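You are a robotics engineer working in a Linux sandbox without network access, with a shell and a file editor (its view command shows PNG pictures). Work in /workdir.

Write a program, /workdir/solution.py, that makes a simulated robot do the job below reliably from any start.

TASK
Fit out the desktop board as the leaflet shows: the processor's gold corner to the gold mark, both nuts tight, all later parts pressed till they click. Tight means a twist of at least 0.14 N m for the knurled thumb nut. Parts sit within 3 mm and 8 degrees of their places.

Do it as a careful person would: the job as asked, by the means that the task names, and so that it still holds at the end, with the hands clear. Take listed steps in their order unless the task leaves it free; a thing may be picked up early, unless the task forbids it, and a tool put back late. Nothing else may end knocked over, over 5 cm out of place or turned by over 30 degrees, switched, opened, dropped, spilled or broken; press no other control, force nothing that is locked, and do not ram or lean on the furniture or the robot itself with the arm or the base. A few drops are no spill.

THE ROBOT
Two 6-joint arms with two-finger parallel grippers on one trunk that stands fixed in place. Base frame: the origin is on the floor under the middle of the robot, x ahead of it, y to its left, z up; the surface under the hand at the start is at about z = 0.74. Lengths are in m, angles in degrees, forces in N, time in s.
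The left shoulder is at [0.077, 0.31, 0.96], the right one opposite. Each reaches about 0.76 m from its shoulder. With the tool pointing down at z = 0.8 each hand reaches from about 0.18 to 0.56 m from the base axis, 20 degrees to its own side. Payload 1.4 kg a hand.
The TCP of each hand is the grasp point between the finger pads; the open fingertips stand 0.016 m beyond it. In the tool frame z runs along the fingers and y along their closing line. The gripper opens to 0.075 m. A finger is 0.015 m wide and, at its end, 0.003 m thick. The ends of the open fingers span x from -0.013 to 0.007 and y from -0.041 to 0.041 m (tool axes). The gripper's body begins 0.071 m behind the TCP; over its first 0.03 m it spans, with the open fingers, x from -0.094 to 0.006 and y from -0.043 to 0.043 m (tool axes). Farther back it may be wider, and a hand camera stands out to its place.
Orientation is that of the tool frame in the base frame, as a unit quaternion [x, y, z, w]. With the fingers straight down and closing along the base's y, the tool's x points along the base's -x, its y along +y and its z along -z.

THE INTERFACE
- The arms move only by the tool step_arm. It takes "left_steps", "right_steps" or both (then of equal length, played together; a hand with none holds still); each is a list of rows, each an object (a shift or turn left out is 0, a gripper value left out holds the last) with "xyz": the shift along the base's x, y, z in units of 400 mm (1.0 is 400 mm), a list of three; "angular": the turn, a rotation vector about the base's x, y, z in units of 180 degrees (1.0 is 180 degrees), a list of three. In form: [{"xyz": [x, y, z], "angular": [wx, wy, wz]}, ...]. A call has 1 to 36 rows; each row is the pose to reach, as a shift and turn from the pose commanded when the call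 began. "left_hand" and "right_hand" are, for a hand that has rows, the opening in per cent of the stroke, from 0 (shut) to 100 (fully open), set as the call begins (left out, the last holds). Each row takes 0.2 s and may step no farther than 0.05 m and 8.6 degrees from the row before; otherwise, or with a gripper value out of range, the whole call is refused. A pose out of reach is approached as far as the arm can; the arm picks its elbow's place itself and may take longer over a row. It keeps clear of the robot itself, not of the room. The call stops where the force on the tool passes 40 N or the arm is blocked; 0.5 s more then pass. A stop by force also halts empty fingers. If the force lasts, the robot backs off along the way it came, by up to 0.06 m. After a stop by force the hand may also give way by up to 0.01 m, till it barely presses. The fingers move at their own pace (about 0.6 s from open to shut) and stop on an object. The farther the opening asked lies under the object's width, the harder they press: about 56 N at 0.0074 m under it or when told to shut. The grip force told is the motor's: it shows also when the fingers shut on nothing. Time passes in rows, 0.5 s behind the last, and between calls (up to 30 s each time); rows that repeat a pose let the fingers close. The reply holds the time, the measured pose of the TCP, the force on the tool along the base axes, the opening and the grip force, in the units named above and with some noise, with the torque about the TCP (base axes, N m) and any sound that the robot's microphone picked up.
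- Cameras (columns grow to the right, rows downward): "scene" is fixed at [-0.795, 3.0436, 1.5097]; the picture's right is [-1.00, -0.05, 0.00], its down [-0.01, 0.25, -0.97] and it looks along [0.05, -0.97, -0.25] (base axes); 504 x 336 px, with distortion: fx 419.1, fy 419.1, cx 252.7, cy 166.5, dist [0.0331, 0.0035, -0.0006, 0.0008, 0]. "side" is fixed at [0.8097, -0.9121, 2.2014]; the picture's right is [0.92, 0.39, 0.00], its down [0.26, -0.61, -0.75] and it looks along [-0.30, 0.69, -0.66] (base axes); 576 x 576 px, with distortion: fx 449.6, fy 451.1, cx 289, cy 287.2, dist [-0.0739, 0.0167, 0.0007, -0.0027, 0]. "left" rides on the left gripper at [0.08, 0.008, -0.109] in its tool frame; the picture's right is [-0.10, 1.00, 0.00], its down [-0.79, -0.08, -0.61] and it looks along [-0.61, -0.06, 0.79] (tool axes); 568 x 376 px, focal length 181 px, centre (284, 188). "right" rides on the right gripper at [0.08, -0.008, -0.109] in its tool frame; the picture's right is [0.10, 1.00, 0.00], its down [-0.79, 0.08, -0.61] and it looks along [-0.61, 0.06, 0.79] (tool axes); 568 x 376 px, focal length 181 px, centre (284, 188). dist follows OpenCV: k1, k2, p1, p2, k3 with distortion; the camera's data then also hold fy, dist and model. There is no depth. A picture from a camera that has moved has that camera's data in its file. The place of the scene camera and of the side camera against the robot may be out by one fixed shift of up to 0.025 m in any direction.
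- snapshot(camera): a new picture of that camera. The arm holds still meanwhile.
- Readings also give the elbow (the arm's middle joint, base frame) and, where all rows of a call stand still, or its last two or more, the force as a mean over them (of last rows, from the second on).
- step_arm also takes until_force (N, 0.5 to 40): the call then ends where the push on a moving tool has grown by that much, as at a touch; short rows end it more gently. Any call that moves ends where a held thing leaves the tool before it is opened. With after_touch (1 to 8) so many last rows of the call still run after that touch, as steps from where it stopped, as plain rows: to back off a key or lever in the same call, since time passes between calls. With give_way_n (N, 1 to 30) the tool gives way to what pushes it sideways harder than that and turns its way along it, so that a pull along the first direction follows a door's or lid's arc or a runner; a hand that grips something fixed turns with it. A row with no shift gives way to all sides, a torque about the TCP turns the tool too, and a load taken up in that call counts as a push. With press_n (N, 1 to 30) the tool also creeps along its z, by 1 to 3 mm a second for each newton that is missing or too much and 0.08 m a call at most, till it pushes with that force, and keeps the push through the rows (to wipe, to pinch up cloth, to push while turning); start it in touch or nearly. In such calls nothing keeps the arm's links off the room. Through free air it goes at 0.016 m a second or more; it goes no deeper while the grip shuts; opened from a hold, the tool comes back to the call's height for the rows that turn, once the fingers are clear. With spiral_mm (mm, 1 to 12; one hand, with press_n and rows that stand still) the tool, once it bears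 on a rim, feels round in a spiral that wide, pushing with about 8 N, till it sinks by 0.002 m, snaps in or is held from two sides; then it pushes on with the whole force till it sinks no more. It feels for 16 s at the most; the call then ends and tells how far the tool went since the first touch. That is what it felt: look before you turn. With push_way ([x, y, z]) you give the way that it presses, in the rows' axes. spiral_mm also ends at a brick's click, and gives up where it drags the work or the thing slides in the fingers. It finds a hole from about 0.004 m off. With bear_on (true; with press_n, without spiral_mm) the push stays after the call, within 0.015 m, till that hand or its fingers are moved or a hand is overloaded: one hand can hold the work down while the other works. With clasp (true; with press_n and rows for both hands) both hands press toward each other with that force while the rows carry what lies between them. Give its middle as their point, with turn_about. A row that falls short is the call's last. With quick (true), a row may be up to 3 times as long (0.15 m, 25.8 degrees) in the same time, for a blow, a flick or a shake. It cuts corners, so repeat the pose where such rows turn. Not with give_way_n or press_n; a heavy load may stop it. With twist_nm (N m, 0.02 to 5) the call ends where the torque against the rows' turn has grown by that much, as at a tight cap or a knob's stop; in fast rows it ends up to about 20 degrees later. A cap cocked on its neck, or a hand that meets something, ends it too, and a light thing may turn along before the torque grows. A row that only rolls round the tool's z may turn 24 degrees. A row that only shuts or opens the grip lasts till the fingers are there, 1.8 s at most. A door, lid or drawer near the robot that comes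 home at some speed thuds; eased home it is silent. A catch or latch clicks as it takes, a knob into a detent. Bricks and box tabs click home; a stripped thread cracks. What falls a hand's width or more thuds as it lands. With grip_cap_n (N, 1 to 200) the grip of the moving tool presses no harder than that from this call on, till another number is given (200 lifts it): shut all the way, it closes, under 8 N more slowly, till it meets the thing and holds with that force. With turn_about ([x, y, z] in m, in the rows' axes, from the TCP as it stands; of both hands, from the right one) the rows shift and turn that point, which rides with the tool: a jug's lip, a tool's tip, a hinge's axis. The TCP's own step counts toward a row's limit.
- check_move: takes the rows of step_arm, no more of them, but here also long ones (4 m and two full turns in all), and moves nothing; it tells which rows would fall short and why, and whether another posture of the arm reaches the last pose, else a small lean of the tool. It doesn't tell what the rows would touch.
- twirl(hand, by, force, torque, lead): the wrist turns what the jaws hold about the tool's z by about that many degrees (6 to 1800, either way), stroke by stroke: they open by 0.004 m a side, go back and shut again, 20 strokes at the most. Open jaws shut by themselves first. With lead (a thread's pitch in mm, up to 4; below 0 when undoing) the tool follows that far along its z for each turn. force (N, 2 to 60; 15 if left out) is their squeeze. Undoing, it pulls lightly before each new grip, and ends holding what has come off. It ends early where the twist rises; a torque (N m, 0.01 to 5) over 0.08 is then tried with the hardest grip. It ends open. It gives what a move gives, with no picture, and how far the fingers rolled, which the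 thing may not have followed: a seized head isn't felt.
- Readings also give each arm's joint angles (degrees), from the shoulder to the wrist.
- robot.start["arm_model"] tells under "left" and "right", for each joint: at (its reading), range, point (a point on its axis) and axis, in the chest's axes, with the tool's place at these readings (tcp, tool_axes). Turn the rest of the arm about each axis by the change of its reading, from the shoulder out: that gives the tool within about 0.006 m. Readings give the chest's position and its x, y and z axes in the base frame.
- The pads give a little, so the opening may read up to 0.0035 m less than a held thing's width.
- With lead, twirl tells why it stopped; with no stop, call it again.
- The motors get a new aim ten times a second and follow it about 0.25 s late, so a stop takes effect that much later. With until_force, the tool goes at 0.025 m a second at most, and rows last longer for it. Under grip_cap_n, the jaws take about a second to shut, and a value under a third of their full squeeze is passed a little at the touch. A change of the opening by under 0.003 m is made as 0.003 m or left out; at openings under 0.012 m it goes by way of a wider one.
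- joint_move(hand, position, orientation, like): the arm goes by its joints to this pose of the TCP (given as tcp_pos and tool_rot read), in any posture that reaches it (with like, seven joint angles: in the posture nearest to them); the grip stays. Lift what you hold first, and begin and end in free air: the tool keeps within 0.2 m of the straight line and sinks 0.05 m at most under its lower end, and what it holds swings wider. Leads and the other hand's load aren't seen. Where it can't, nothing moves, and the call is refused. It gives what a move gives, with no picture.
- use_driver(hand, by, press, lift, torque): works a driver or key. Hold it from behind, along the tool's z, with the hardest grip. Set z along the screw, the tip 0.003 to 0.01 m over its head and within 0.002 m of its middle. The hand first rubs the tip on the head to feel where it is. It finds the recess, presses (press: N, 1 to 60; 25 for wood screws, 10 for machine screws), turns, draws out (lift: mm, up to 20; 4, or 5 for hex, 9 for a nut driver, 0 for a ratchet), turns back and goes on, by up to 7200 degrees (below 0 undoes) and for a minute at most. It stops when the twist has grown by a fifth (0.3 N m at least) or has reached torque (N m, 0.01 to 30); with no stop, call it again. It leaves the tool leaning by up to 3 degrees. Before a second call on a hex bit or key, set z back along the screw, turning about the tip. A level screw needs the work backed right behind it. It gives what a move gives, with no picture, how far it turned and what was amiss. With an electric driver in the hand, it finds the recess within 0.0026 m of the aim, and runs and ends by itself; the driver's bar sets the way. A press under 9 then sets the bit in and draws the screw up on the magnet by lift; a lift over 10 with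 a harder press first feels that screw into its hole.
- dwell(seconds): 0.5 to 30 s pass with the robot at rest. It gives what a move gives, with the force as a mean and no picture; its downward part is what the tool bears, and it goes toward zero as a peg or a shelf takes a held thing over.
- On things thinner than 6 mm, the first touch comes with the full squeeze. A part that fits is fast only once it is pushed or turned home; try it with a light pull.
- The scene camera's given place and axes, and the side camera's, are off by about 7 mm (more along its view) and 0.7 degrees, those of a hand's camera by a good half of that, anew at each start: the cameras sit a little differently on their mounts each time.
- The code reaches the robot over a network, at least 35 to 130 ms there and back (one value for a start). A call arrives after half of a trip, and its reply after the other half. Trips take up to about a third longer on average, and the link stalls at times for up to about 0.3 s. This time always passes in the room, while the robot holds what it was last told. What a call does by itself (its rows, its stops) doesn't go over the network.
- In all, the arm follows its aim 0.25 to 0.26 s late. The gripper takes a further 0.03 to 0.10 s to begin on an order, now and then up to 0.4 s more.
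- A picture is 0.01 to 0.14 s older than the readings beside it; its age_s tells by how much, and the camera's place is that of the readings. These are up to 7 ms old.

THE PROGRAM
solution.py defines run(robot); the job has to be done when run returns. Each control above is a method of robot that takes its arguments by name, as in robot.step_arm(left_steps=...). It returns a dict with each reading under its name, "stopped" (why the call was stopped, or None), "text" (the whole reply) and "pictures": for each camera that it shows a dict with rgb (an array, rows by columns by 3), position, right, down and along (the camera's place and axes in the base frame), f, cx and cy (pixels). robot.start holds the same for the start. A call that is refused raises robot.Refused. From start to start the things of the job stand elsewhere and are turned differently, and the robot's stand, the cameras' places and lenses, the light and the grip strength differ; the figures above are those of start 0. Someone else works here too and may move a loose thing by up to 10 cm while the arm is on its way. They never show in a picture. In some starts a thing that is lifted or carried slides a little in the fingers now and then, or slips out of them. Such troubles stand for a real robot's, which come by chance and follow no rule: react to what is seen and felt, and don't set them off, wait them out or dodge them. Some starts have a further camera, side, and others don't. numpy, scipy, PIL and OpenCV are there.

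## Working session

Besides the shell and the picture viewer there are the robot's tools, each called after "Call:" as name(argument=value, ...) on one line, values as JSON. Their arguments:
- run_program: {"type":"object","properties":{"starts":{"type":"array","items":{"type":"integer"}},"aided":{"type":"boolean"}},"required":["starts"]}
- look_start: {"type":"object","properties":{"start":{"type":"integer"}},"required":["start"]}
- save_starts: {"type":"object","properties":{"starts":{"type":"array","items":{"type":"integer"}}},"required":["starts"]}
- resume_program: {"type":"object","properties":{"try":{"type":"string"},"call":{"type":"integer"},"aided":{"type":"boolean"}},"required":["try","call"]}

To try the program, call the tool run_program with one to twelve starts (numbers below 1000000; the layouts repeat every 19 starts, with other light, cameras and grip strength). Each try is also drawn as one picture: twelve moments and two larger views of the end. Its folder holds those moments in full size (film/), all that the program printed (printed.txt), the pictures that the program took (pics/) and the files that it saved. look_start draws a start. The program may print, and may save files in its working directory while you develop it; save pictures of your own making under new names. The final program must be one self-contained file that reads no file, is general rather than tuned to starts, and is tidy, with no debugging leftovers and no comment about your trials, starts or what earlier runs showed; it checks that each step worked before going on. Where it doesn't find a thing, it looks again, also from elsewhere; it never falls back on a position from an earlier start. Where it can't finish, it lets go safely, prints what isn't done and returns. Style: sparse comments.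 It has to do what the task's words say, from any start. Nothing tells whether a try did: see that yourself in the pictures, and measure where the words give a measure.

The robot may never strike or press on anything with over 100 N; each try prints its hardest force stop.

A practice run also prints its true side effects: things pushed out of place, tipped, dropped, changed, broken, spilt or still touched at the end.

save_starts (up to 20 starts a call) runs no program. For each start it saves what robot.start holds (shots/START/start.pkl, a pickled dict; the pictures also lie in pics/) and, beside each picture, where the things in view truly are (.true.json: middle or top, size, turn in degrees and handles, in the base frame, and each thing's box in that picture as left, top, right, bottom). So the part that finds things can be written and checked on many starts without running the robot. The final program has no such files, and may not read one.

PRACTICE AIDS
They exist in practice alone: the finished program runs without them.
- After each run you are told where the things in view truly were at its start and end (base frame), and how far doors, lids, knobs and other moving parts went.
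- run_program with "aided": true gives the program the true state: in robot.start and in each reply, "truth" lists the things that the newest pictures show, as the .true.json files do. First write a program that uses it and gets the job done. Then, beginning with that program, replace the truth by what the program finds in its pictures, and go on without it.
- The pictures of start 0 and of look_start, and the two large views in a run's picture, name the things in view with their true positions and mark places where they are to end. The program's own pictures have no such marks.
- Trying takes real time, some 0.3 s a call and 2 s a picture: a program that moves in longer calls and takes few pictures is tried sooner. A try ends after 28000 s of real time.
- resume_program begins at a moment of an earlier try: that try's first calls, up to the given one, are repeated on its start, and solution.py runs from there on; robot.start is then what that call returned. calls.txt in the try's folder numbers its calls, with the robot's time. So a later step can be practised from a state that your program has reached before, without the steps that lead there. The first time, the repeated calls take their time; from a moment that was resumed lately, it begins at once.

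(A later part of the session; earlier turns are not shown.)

View /workdir/v/a.png

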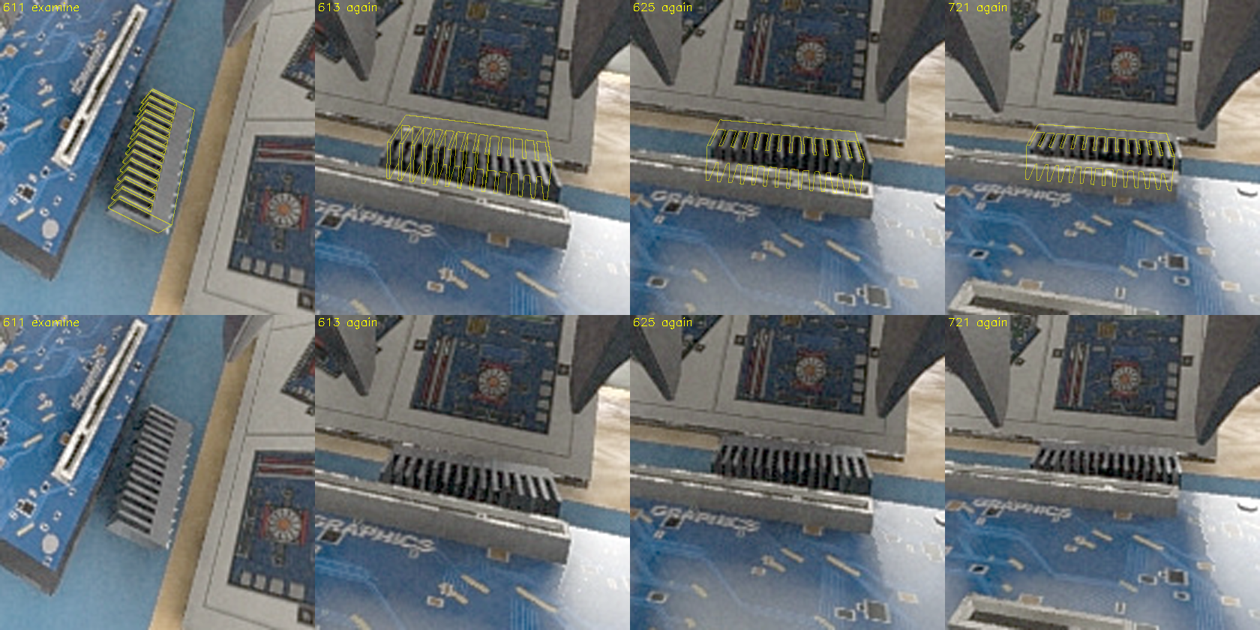

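```bash
cd /workdir && ls && wc -l src/* && cat src/o_pick.py
```

```text
__pycache__
b.sh
boards.pkl
caldata.pkl
data
dev
e1.py
e10.py
e2.py
e20.py
e3.py
e4.py
e5.py
e6.py
e7.py
e8.py
e9.py
final.py
kin8.pkl
look.py
mk.sh
n.sh
o1.txt
o2.txt
o3.txt
pics
poses8.pkl
pv.py
runs
sfm.py
sfm8.pkl
shots
show.py
solution.py
src
start0
t100.py
t101.py
t102.py
t103.py
t104.py
t105.py
t106.py
t107.py
t108.py
t109.py
t110.py
t111.py
t112.py
t113.py
t114.py
t115.py
t116.py
t117.py
t118.py
t119.py
t120.py
t121.py
t122.py
t123.py
t124.py
t125.py
t126.py
t127.py
t128.py
t129.py
t130.py
t131.py
t132.py
t140.py
t141.py
t142.py
t143.py
t144.py
t145.py
t146.py
t147.py
t148.py
t150.py
t151.py
t152.py
t153.py
t154.py
t155.py
t156.py
t160.py
t161.py
t162.py
t163.py
t46.py
t50.py
t51.py
t52.py
t53.py
t54.py
t55.py
t56.py
t57.py
t58.py
t59.py
t60.py
t61.py
t62.py
t65.py
t66.py
t67.py
t68.py
t69.py
t70.py
t71.py
t72.py
t73.py
t74.py
t75.py
t76.py
t77.py
t78.py
t79.py
t80.py
t81.py
t82.py
t83.py
t84.py
t85.py
t86.py
t87.py
t88.py
t89.py
t90.py
t91.py
t92.py
t93.py
t94.py
t95.py
t96.py
t97.py
t98.py
t99.py
tab.py
tools
v
vw.py
x10.py
x11.py
x12.py
x13.py
x14.py
x15.py
x16.py
x5.py
x6.py
x7.py
x8.py
x9.py
xlib.py
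   161 src/a_geom.py
   131 src/b_render.py
   192 src/c_models.py
   162 src/d_track.py
   161 src/e_calib.py
   105 src/f_arm.py
    96 src/g_terrain.py
   210 src/h_find.py
   115 src/h_seek.py
   106 src/i_kinds.py
   185 src/j_scene.py
   117 src/k_grasp.py
   263 src/l_plan.py
   275 src/m_hand.py
   362 src/n_look.py
   320 src/o_pick.py
   232 src/p_seat.py
   155 src/q_job.py
   126 src/z_dev.py
  3474 total


# ---------------------------------------------------------------- taking hold

EASY_REACH, DRAG_FORCE, HIDDEN = 0.63, 6, 0.15
TIP = np.array([-0.75, 0, 15.5]) * MM


def beyond_reach(point):
    return min(norm((point - shoulder(side))[:2]) for side in SIDE) - EASY_REACH


def squared(G, planned):
    """A measured grasp as the closing fingers leave it: centred between them and square to them."""
    miss = planned @ inv(G)
    slip, turned = ANCHOR - apply(miss, ANCHOR), -rotvec(miss[:3, :3])[1]
    return pose(ry(turned), ANCHOR + slip * (1, 0, 1)) @ shifted(planned, -ANCHOR)


class Beside:
    """The room beside a hand that holds a part in the air."""

    def __init__(self, terrain, hand):
        self.terrain, self.hand, self.from_tool, self.from_part = terrain, hand, inv(hand.tool), inv(hand.load)

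    def clearance(self, poses, balls):
        points, model = apply(poses, balls[:, :3]), self.hand.part.model
        beyond = abs(apply(self.from_part, points) - model.middle) - (model.high - model.low) / 2
        gaps = np.min([*hand_distance(apply(self.from_tool, points), self.hand.opening), norm(np.maximum(beyond, 0))], 0)
        return np.minimum((gaps - balls[:, 3]).min(1), self.terrain.clearance(poses, balls))

    def way_out(self, T, opening):
        """How far open fingers have to draw back to be clear."""
        depths = np.arange(0.008, 0.06, 0.002)
        swept = np.vstack([opened(FINGER_BALLS, opening * share) for share in (0, 0.5, 1)])
        clear = self.clearance(T @ pose(p=-np.outer(depths, Z)), swept) > 0.005
        return depths[clear.argmax() if clear.any() else -1]


class Handler(Lookout):
    """Picks parts up, passes them from hand to hand and lays them down."""

    library = {}

    def grasps(self, kind):
        if kind not in self.library:
            self.library = {kind: grasps_of(kind)}
        return self.library[kind]

    def planner(self, part):
        return Planner(self.cal, self.scene, part, self.grasps(part.kind))

    def widest(self, T, grasp, terrain, least):
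        """The widest opening for a grasp that leaves the fingers room."""
        slacks = np.linspace(min(least, grasp.play[0]), grasp.play[0], 6)
        room = terrain.clearance(shifted(T, 0.004 * Z), opened(FINGER_BALLS, grasp.width[0] + slacks))
        return min(grasp.width[0] + slacks[np.argmax(np.minimum(np.minimum(room, 0.006), slacks / 2) + 0.01 * slacks)], 0.075)

    def approach(self, hand, part, grasp, room, way, depth, doubts, around, safe, slack=0):
        """Brings the open fingers round a part from depth away. Tells whether they got there."""
        prior, short = part.T, 0
        weights = np.array([1, min(0.005 / max(hand.opening - grasp.width[0], 0.001), 1), 1])
        for tries in range(6):
            view = self.look(hand)
            uncover(view, part.middle)
            fit = seek(part.sight, prior, *[doubt + 2 * self.unsteadiness(view, prior) for doubt in doubts], [view], lambda v: v.hand + around)
            note('again', '%.2f/%.2f/%.1f' % (fit.look, fit.share, fit.seen) + '!' * fit.surprise, difference(fit.T, prior), err(part, fit.T), 1e3 * np.sqrt(np.diag(self.unsteadiness(view, prior))[:3]), view=view, show=[(part.model, fit.T)])
            part.T = fit.T if fit.sure or not fit.surprise else part.T
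            if part.kind.apart(part.T, prior)[0] > 0.012 or not safe(fit):
                return False
            T = part.T @ inv(grasp.G[0])
            hand.run_in(T, room, way, depth)
            miss = apply(inv(T) @ hand.tool, ANCHOR) - ANCHOR
            note('arrive', miss)
            if norm(miss * weights) < 0.0015 + 0.0003 * tries + slack:
                return True
            miss = T[:3, :3] @ miss
            short += miss @ way < -0.003
            if short == 2 and way[2] == -1 and norm(miss[:2]) < 0.003 < miss[2] < 0.009:
                prior = shifted(prior, 0.7 * miss[2] * Z)
            hand.glide(shifted(T, -way * (depth + 0.008)), 0.012)
            if short > 3:
                break
        return False

    def close(self, hand, part, grasp, T, bounds):
        """Shuts the fingers on the part at the pose T. Tells whether they hold it at its width."""
        held = hand.shut()
        note('shut', hand.opening, grasp.width, hand.reply[hand.side + '_finger_force'])
        if not held or not bounds[0] < hand.opening - grasp.width[0] < bounds[1]:
            return False
        hand.part, part.state, part.misses = part, 'held', 0
        hand.prior = squared(inv(hand.tool) @ T, grasp.G[0])
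        hand.grasp = Grasps(hand.prior[None].copy(), grasp.width, grasp.cost, grasp.play)
        return True

    def descend(self, hand, part, grasp, opening, depth, slack=0):
        """Comes down on a lying part from depth above. Tells whether the fingers got there."""
        terrain = self.scene.terrain()
        self.go(hand, shifted(part.T @ inv(grasp.G[0]), (depth + 0.012) * Z), terrain, opening)
        home = part.state == 'home'
        doubts = [lying_doubt(part, part.T, *doubt) for doubt in ((2, 0.8, 0.7, 1.5), (6, 1, 2, 2 if home else 8))]
        return self.approach(hand, part, grasp, terrain, -Z, depth, doubts, self.scene.around([part]),
                             lambda fit: fit.sure or fit.seen < HIDDEN or home and fit.look > 0.35 and not fit.surprise, slack)

    def lift(self, hand, part, entry, grasp, around, over=0.0008):
        """Comes down on a part as entry says, and lifts it in a grasp. Tells the hand if it then holds the part."""
        kind, terrain, T = part.kind, self.scene.terrain(), part.T @ inv(entry.G[0])
        opening, depth = self.widest(T, entry, around, PICKING), np.arange(0.008, 0.07, 0.004)
        depth = depth[np.argmax(terrain.clearance(shifted(T, np.outer(depth, Z)), hand_balls(opening + 0.004)) - 0.007 > -depth / 15)]
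        depth = max(depth, apply(part.T, kind.hull)[:, 2].max() - apply(T, FINGER_BALLS[:, :3])[:, 2].min() + 0.003)
        note('pick', kind.name, hand.side, T, entry.width[0], opening, depth)
        if not self.descend(hand, part, entry, opening, depth):
            return None
        held = self.close(hand, part, grasp, part.T @ inv(entry.G[0]) @ grasp.G[0], (-0.0048 - over, over + 0.04 * grasp.width[0]))
        if not held:
            hand.grip(opening)
        hand.glide(shifted(hand.tool, (depth + 0.012) * Z))
        return hand if held else None

    def pick(self, part, planner):
        """Takes the part from where it lies. Tells the hand that holds it, if one does."""
        grasps, kind, loose = planner.grasps, part.kind, planner.loose
        sunk = min(planner.terrain.height(part.middle), TABLE_Z + 0.005) - apply(part.T, kind.model.corners)[:, 2].min()
        poses = shifted(part.T, np.clip(sunk, 0, 0.0015 * (part.state == 'loose')) * Z) @ kind.twins[:1 if kind.turns else None]
        standing = kind.name == 'video card' and part.state == 'home'
        ways = [grasps] + [grasps.leaning(angle * DEG) for angle in (12, 20, 28) if standing]
        foam = 10 * (grasps.width > 0.01) * (part.sight is not kind)
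        rate = lambda side, choice: rate_picks(self.cal, side, choice, poses, planner.terrain, loose)
        rated = {side: np.array([rate(side, way).min(0) + way.cost + foam for way in ways]) for side in SIDE}
        step = planner.best({side: (grasps, rated[side].min(0), planner.ends[side] - grasps.cost) for side in SIDE})
        note('plan', step.cost, step.taker is not None, step.rest is not None)
        far = beyond_reach(part.middle)
        if far > 0.02 and step.cost > min(ends.min() for ends in planner.ends.values()) + 9 and self.drag(part, planner, step.cost - 7):
            return None
        if step.side is None:
            if not self.move_aside(part, planner.terrain) and (far > 0.02 or not self.drag(part, planner)):
                raise Stuck('the %s lies out of reach' % kind.name)
            return None
        k = np.argmin(abs(grasps.G - step.grasp.G).sum((1, 2)))
        way = ways[rated[step.side][:, k].argmin()]
        part.T = poses[rate(step.side, way[[k]]).argmin()]
        hand = self.lift(self.hands[step.side], part, way[[k]], step.grasp, planner.terrain, 0.0008 if way is grasps else 0.006)
        if hand is None:
            grasps.shun(step.grasp.G[0])
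            part.misses += 1
        return hand

    def touches(self, part, way, R, tips):
        """Poses of the shut fingers for drawing a part along a way, with their costs: hooked over its far edge, or on its top."""
        middle, outline = part.middle, apply(part.T, part.kind.hull)
        own, floor, across = Terrain([(Model(part.kind.body), part.T)], 0), outline[:, 2].min(), np.cross(way, Z)
        steps = np.arange(-0.02, 0.08, 0.001)
        heights = own.height(middle - np.outer(steps, way) + np.outer((-0.006, 0, 0.006), across)[:, None])
        ends = np.where(heights > floor + 0.002, steps, 0).max(1)
        top = heights[:, steps > ends.max() - 0.01].max()
        level, fingers = max(top - 0.007, floor + 0.001), FINGER_BALLS[:, :3] @ R.transpose(0, 2, 1) - tips[:, None]
        behind = ends.max() + 0.003 + np.where(fingers[..., 2] < top + 0.002 - level, fingers @ way, 0).max(1)
        askew = 250 * np.ptp(ends) + 3 * abs(R[:, :, 2] @ across) + 2 * abs(R[:, :, 0] @ way)
        yield pose(R, middle * (1, 1, 0) + level * Z - np.outer(behind, way) - tips), askew, top - level + 0.008
        for step, height in zip(steps[:41:5], heights.min(0)[:41:5]):
            if height > outline[:, 2].max() - 0.005 and part.kind.name != 'long heat sink':
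                foot = ((outline[outline[:, 2] < floor + 0.0015] - middle) @ way).max() + step
                tipping = 5 * lack(foot, 0.008 + 0.7 * (height - floor)) + 30 * abs(step)
                yield pose(R, middle * (1, 1, 0) - step * way + (height + 0.002) * Z - tips), 9 + tipping + np.zeros(len(R)), 0

    def slides(self, part, planner, home):
        """Free shifts of a part on the table, each with roughly the cost of going on from where it ends."""
        middle, outline, found = part.middle, apply(part.T, part.kind.hull), []
        inward = rz(np.arctan2(*(middle - home)[1::-1]) + np.arange(90, 271, 15) * DEG) @ X
        for way in [*inward, self.scene.board[:3, 1] * np.sign((home - middle)[1])]:
            shifts = np.outer(np.arange(0.005, 0.091, 0.005), way)
            rubbing = planner.terrain.height(outline + np.vstack([0 * way, shifts])[:, None], 3) > outline[:, 2].min() + 0.003
            free = rubbing[1:].sum(1) <= 1.25 * rubbing[0].sum()
            aside = abs(apply(inv(self.scene.board), outline + shifts[:, None])[..., 1] - self.scene.mat[:, 1].mean()).max(1)
            shifts = shifts[np.cumprod(free & (aside <= max(aside[0], np.ptp(self.scene.mat[:, 1]) / 2 - 0.005))) > 0][:1:-4]
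            if len(shifts):
                cost = planner.prospects(shifted(part.T, shifts)) + 60 * np.maximum(norm((middle + shifts - home)[:, :2]) - EASY_REACH + 0.03, 0)
                found.append((cost.min(), shifts[np.argmin(cost + 15 * norm(shifts))]))
        return found

    def draggings(self, hand, part, planner, most):
        """The ways to draw a part to a better place, each as its cost, the hand, the touch, the shift and the depth of the hook."""
        middle, home = part.middle, shoulder(hand.side)
        yaw, tilt, roll = np.random.default_rng(0).uniform((-65, 15, -110), (65, 75, 110), (9000, 3)).T * DEG
        R = pointing(np.arctan2(*(middle - home)[1::-1]) + yaw, tilt, roll)
        R = R[self.cal.reach(hand.side, pose(R, middle - R @ TIP + 0.02 * (home - middle)))[1] > 0][:2000]
        tips = FINGER_BALLS[(R[:, 2] @ FINGER_BALLS[:, :3].T).argmin(1), :3]
        R, tips = R[tips[:, 2] > 0.014], (R @ tips[..., None])[tips[:, 2] > 0.014, :, 0]
        now = planner.prospects(part.T[None])[0] + 60 * max(norm((middle - home)[:2]) - EASY_REACH + 0.03, 0)
        for after, shift in self.slides(part, planner, home) if len(R) else ():
            way = shift / norm(shift)
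            for tools, cost, depth in self.touches(part, way, R, tips) if after < min(most, now - 0.6) else ():
                for out in (0.008, 0.016):
                    cost = cost + 4 * (self.cal.reach(hand.side, shifted(tools, out * (middle - home) * (1, 1, 0) / EASY_REACH))[1] < 0)
                touches = Grasps(inv(tools) @ part.T, np.zeros(len(R)), cost + after + 4 * part.drags[bool(depth)], np.zeros(len(R)))
                for share in (0, 1, 0.5):
                    T = shifted(part.T, share * shift + 0.001 * Z)[None]
                    touches.cost = touches.cost + rate_holds(self.cal, hand.side, touches, T, planner.terrain, 0, planner.loose, 1)[0] / 2
                    touches = touches[np.argsort(touches.cost)[:np.isfinite(touches.cost).sum()][:200]]
                    if not len(touches):
                        break
                else:
                    yield touches.cost[0], hand, touches[[0]], shift + 0.004 * way * bool(depth), depth

    def drag(self, part, planner, most=np.inf):
        """Draws a part with the shut fingertips to where the rest costs less than most. Tells whether there was a way to try it."""
        found = [way for hand in self.hands.values() for way in self.draggings(hand, part, planner, most)]
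        if not found:
            return False
        _, hand, touch, shift, depth = min(found, key=lambda f: f[0])
        note('drag', hand.side, _, part.T @ inv(touch.G[0]), shift, depth)
        part.drags[bool(depth)] += 1
        if self.descend(hand, part, touch, 0, max(depth, 0.008), 0.002):
            point = apply(hand.tool, TIP)
            force = 2 * (point[2] < TABLE_Z + 0.008) if depth else DRAG_FORCE
            if force:
                hand.push(point, (force / 2, hand.sink(0.003, point)))
            path = hand.line(hand.tool, shifted(hand.tool, shift), 0.005)
            hand.drive(hand.ahead(path) + np.array([hand.bearing(force, point, q) - hand.aim_for(q) for q in path[1:]]))
            note('dragged', apply(hand.tool, TIP) - point, hand.force)
            went = apply(hand.tool, TIP) - point
            part.T = shifted(part.T, went * (1, 1, 0) * (0.85 if went[2] > -0.012 else 0.3))
            part.lose(part.middle)
            hand.relax(apply(hand.tool, TIP))
            hand.glide(shifted(hand.tool, 0.012 * Z - 0.004 * shift / norm(shift)))
        hand.glide(shifted(hand.tool, 0.025 * Z))
        return True

    def move_aside(self, part, terrain):
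        """Takes a part that lies awkwardly in whatever way it can be had, and lays it down elsewhere. Tells whether it could try."""
        found, middle, corners = [], part.middle, np.vstack([apply(part.T, solid.corners) for solid in part.kind.body])
        yaw, tilt, roll, rise = [g.ravel() for g in np.meshgrid(
            np.arange(-63, 64, 7) * DEG, np.arange(0, 59, 2) * DEG, np.arange(-90, 91, 15) * DEG, np.arange(0, 9, 1.5) * MM)]
        for hand in self.hands.values():
            R = pointing(np.arctan2(*(middle - shoulder(hand.side))[1::-1]) + yaw, tilt, roll)
            width = np.ptp(R[:, :, 1] @ corners.T, axis=1)
            G = inv(pose(R, middle + np.outer(rise - 0.001, Z) - R @ ANCHOR)) @ part.T
            holds = Grasps(G, width, 300 * rise + 60 * width + 6 * abs(R[:, 2, 1]), np.minimum(0.075 - width, 0.016))[width < WIDEST]
            cost = rate_stations(self.cal, hand.side, holds, part.T[None], terrain, PICKING)[0] + holds.cost if len(holds) else []
            found += [(cost[k], hand, holds[[k]]) for k in varied(np.array(cost), 10)[:1]]
        if found:
            _, hand, hold = min(found, key=lambda f: f[0])
            if self.lift(hand, part, hold, hold, terrain, 0.012):
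                self.lay_down(hand)
        return bool(found)

    def hand_over(self, giver, step, terrain):
        """Passes the part to the other hand. Tells whether that has taken it."""
        taker, part, scene = giver.other, giver.part, self.scene
        self.go(giver, step.meeting, terrain)
        own = self.in_hand(giver, [giver.look()], scene.around())
        part.T, width, unknown = giver.load, step.taker.width[0], own.covariance * 2
        T, expected = part.T @ inv(step.taker.G[0]), part.T
        opening, room = width + min(HANDING, step.taker.play[0]), Beside(terrain, giver)
        depth = room.way_out(T, opening)
        note('hand over', giver.side, giver.tool, T, width, depth, hands_apart(giver.grasp, step.taker))
        doubt = unknown + about(part.T, part.middle, spread(1.8, 1.2))

        def safe(fit):
            slip = unknown @ np.linalg.solve(doubt, difference(part.T, expected))
            giver.grasp.G[0] = giver.prior = inv(giver.tool) @ moved(expected, slip)
            return (fit.sure or own.sure) and hands_apart(giver.grasp, step.taker)[0] > 0.0008

        if hands_apart(giver.grasp, step.taker)[0] < 0.0008:
            return False
        try:
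            taker.travel(T @ pose(p=-max(STAND_OFF, depth + 0.015) * Z), terrain, opening)
        except Stuck:
            note('no way to meet')
            return False
        taken = (self.approach(taker, part, step.taker, room, T[:3, 2], depth, (doubt, 6 * doubt), scene.around(), safe)
                 and self.close(taker, part, step.taker, part.T, (-0.003, 0.0015) if part.kind.turns else (-0.0016, 0)))
        keeper, leaver = (taker, giver) if taken else (giver, taker)
        leaver.part = None
        leaver.grip(giver.grasp.width[0] + min(HANDING, giver.grasp.play[0]) if taken else opening)
        depth = Beside(terrain, keeper).way_out(leaver.tool, leaver.opening)
        leaver.glide(leaver.tool @ pose(p=-max(STAND_OFF, depth + 0.015) * Z))
        leaver.park(terrain)
        return taken

    def release(self, hand, T, terrain, state):
        part, hand.part, hand.droop = hand.part, None, np.zeros(6)
        hand.grip(self.widest(hand.tool, hand.grasp, terrain, LETTING_GO))
        part.T, part.state, part.trust = T, state, 1
        depth = apply(T, part.kind.hull)[:, 2].max() - apply(hand.tool, FINGER_BALLS[:, :3])[:, 2].min()
        hand.glide(shifted(hand.tool, (depth + 0.02) * Z))

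    def set_down(self, hand, T, terrain):
        self.go(hand, shifted(T, 0.012 * Z) @ inv(hand.grasp.G[0]), terrain)
        hand.run_in(shifted(T, 0.007 * Z) @ inv(hand.grasp.G[0]), terrain)
        hand.sink(hand.load[2, 3] - T[2, 3] + 0.001, T[:3, 3])
        note('lay down', T, hand.load)
        part = hand.part
        part.layings += 1
        self.release(hand, shifted(T, (hand.load[:3, 3] - T[:3, 3]) * (1, 1, 0)), terrain, 'loose')
        part.T = self.scene.settle(part.kind, part.T)

    def lay_down(self, hand):
        """Puts the held part on a free place of the mat or the rack: on a rest if it can, else as low as the fingers allow."""
        kind, planner, yaws = hand.part.kind, self.planner(hand.part), np.arange(12)[:, None] * 30 * DEG
        spots = planner.spots(0.025)
        spots = spots[norm((spots - shoulder(hand.side))[:, :2]) < EASY_REACH - 0.03]
        steady, tilted, others = [
            np.vstack([kind.lying(rest, yaws, spots, tilt).reshape(-1, 4, 4) for rest in rests for tilt in tilts]) for rests, tilts in (
                (kind.steady, [np.eye(3)]), (kind.steady, [turn(k, a * DEG) for k in (0, 1) for a in (-14, 14)]), (RESTS, [np.eye(3)]))]
        upright = np.vstack([pose(pointing(yaw, 15 * DEG), spots) for yaw in yaws[:, 0]]) @ hand.grasp.G[0]
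        outline = np.vstack([kind.hull, apply(inv(hand.grasp.G[0]), opened(FINGER_BALLS, hand.opening)[:, :3])])
        upright[:, 2, 3] = np.tile(spots[:, 2], 12) - (outline @ upright[0, 2, :3]).min()
        for poses in map(planner.free, (steady, tilted, others, upright)):
            outline = apply(poses, kind.hull[::3])
            poses = poses[outline[..., 0].min(1) - np.ptp(outline[..., 2], axis=1) > 0.295]
            poses = poses[np.argsort(norm(poses[:, :2, 3] - (0.39, 0.12 * SIDE[hand.side])))[:4000]]
            cost = rate_holds(self.cal, hand.side, hand.grasp, shifted(poses, 0.002 * Z), planner.terrain, LETTING_GO, planner.loose)[:, 0]
            chosen = varied(cost, 120) if len(cost) else []
            if len(chosen):
                chosen = chosen[np.argsort(cost[chosen] + planner.prospects(poses[chosen]))[:20]]
                best = chosen[np.argmin(cost[chosen] + planner.roughly(planner.prospects, poses[chosen]))]
                return self.set_down(hand, poses[best], planner.terrain)
        raise Stuck('there is no place to lay the %s down' % kind.name)
```

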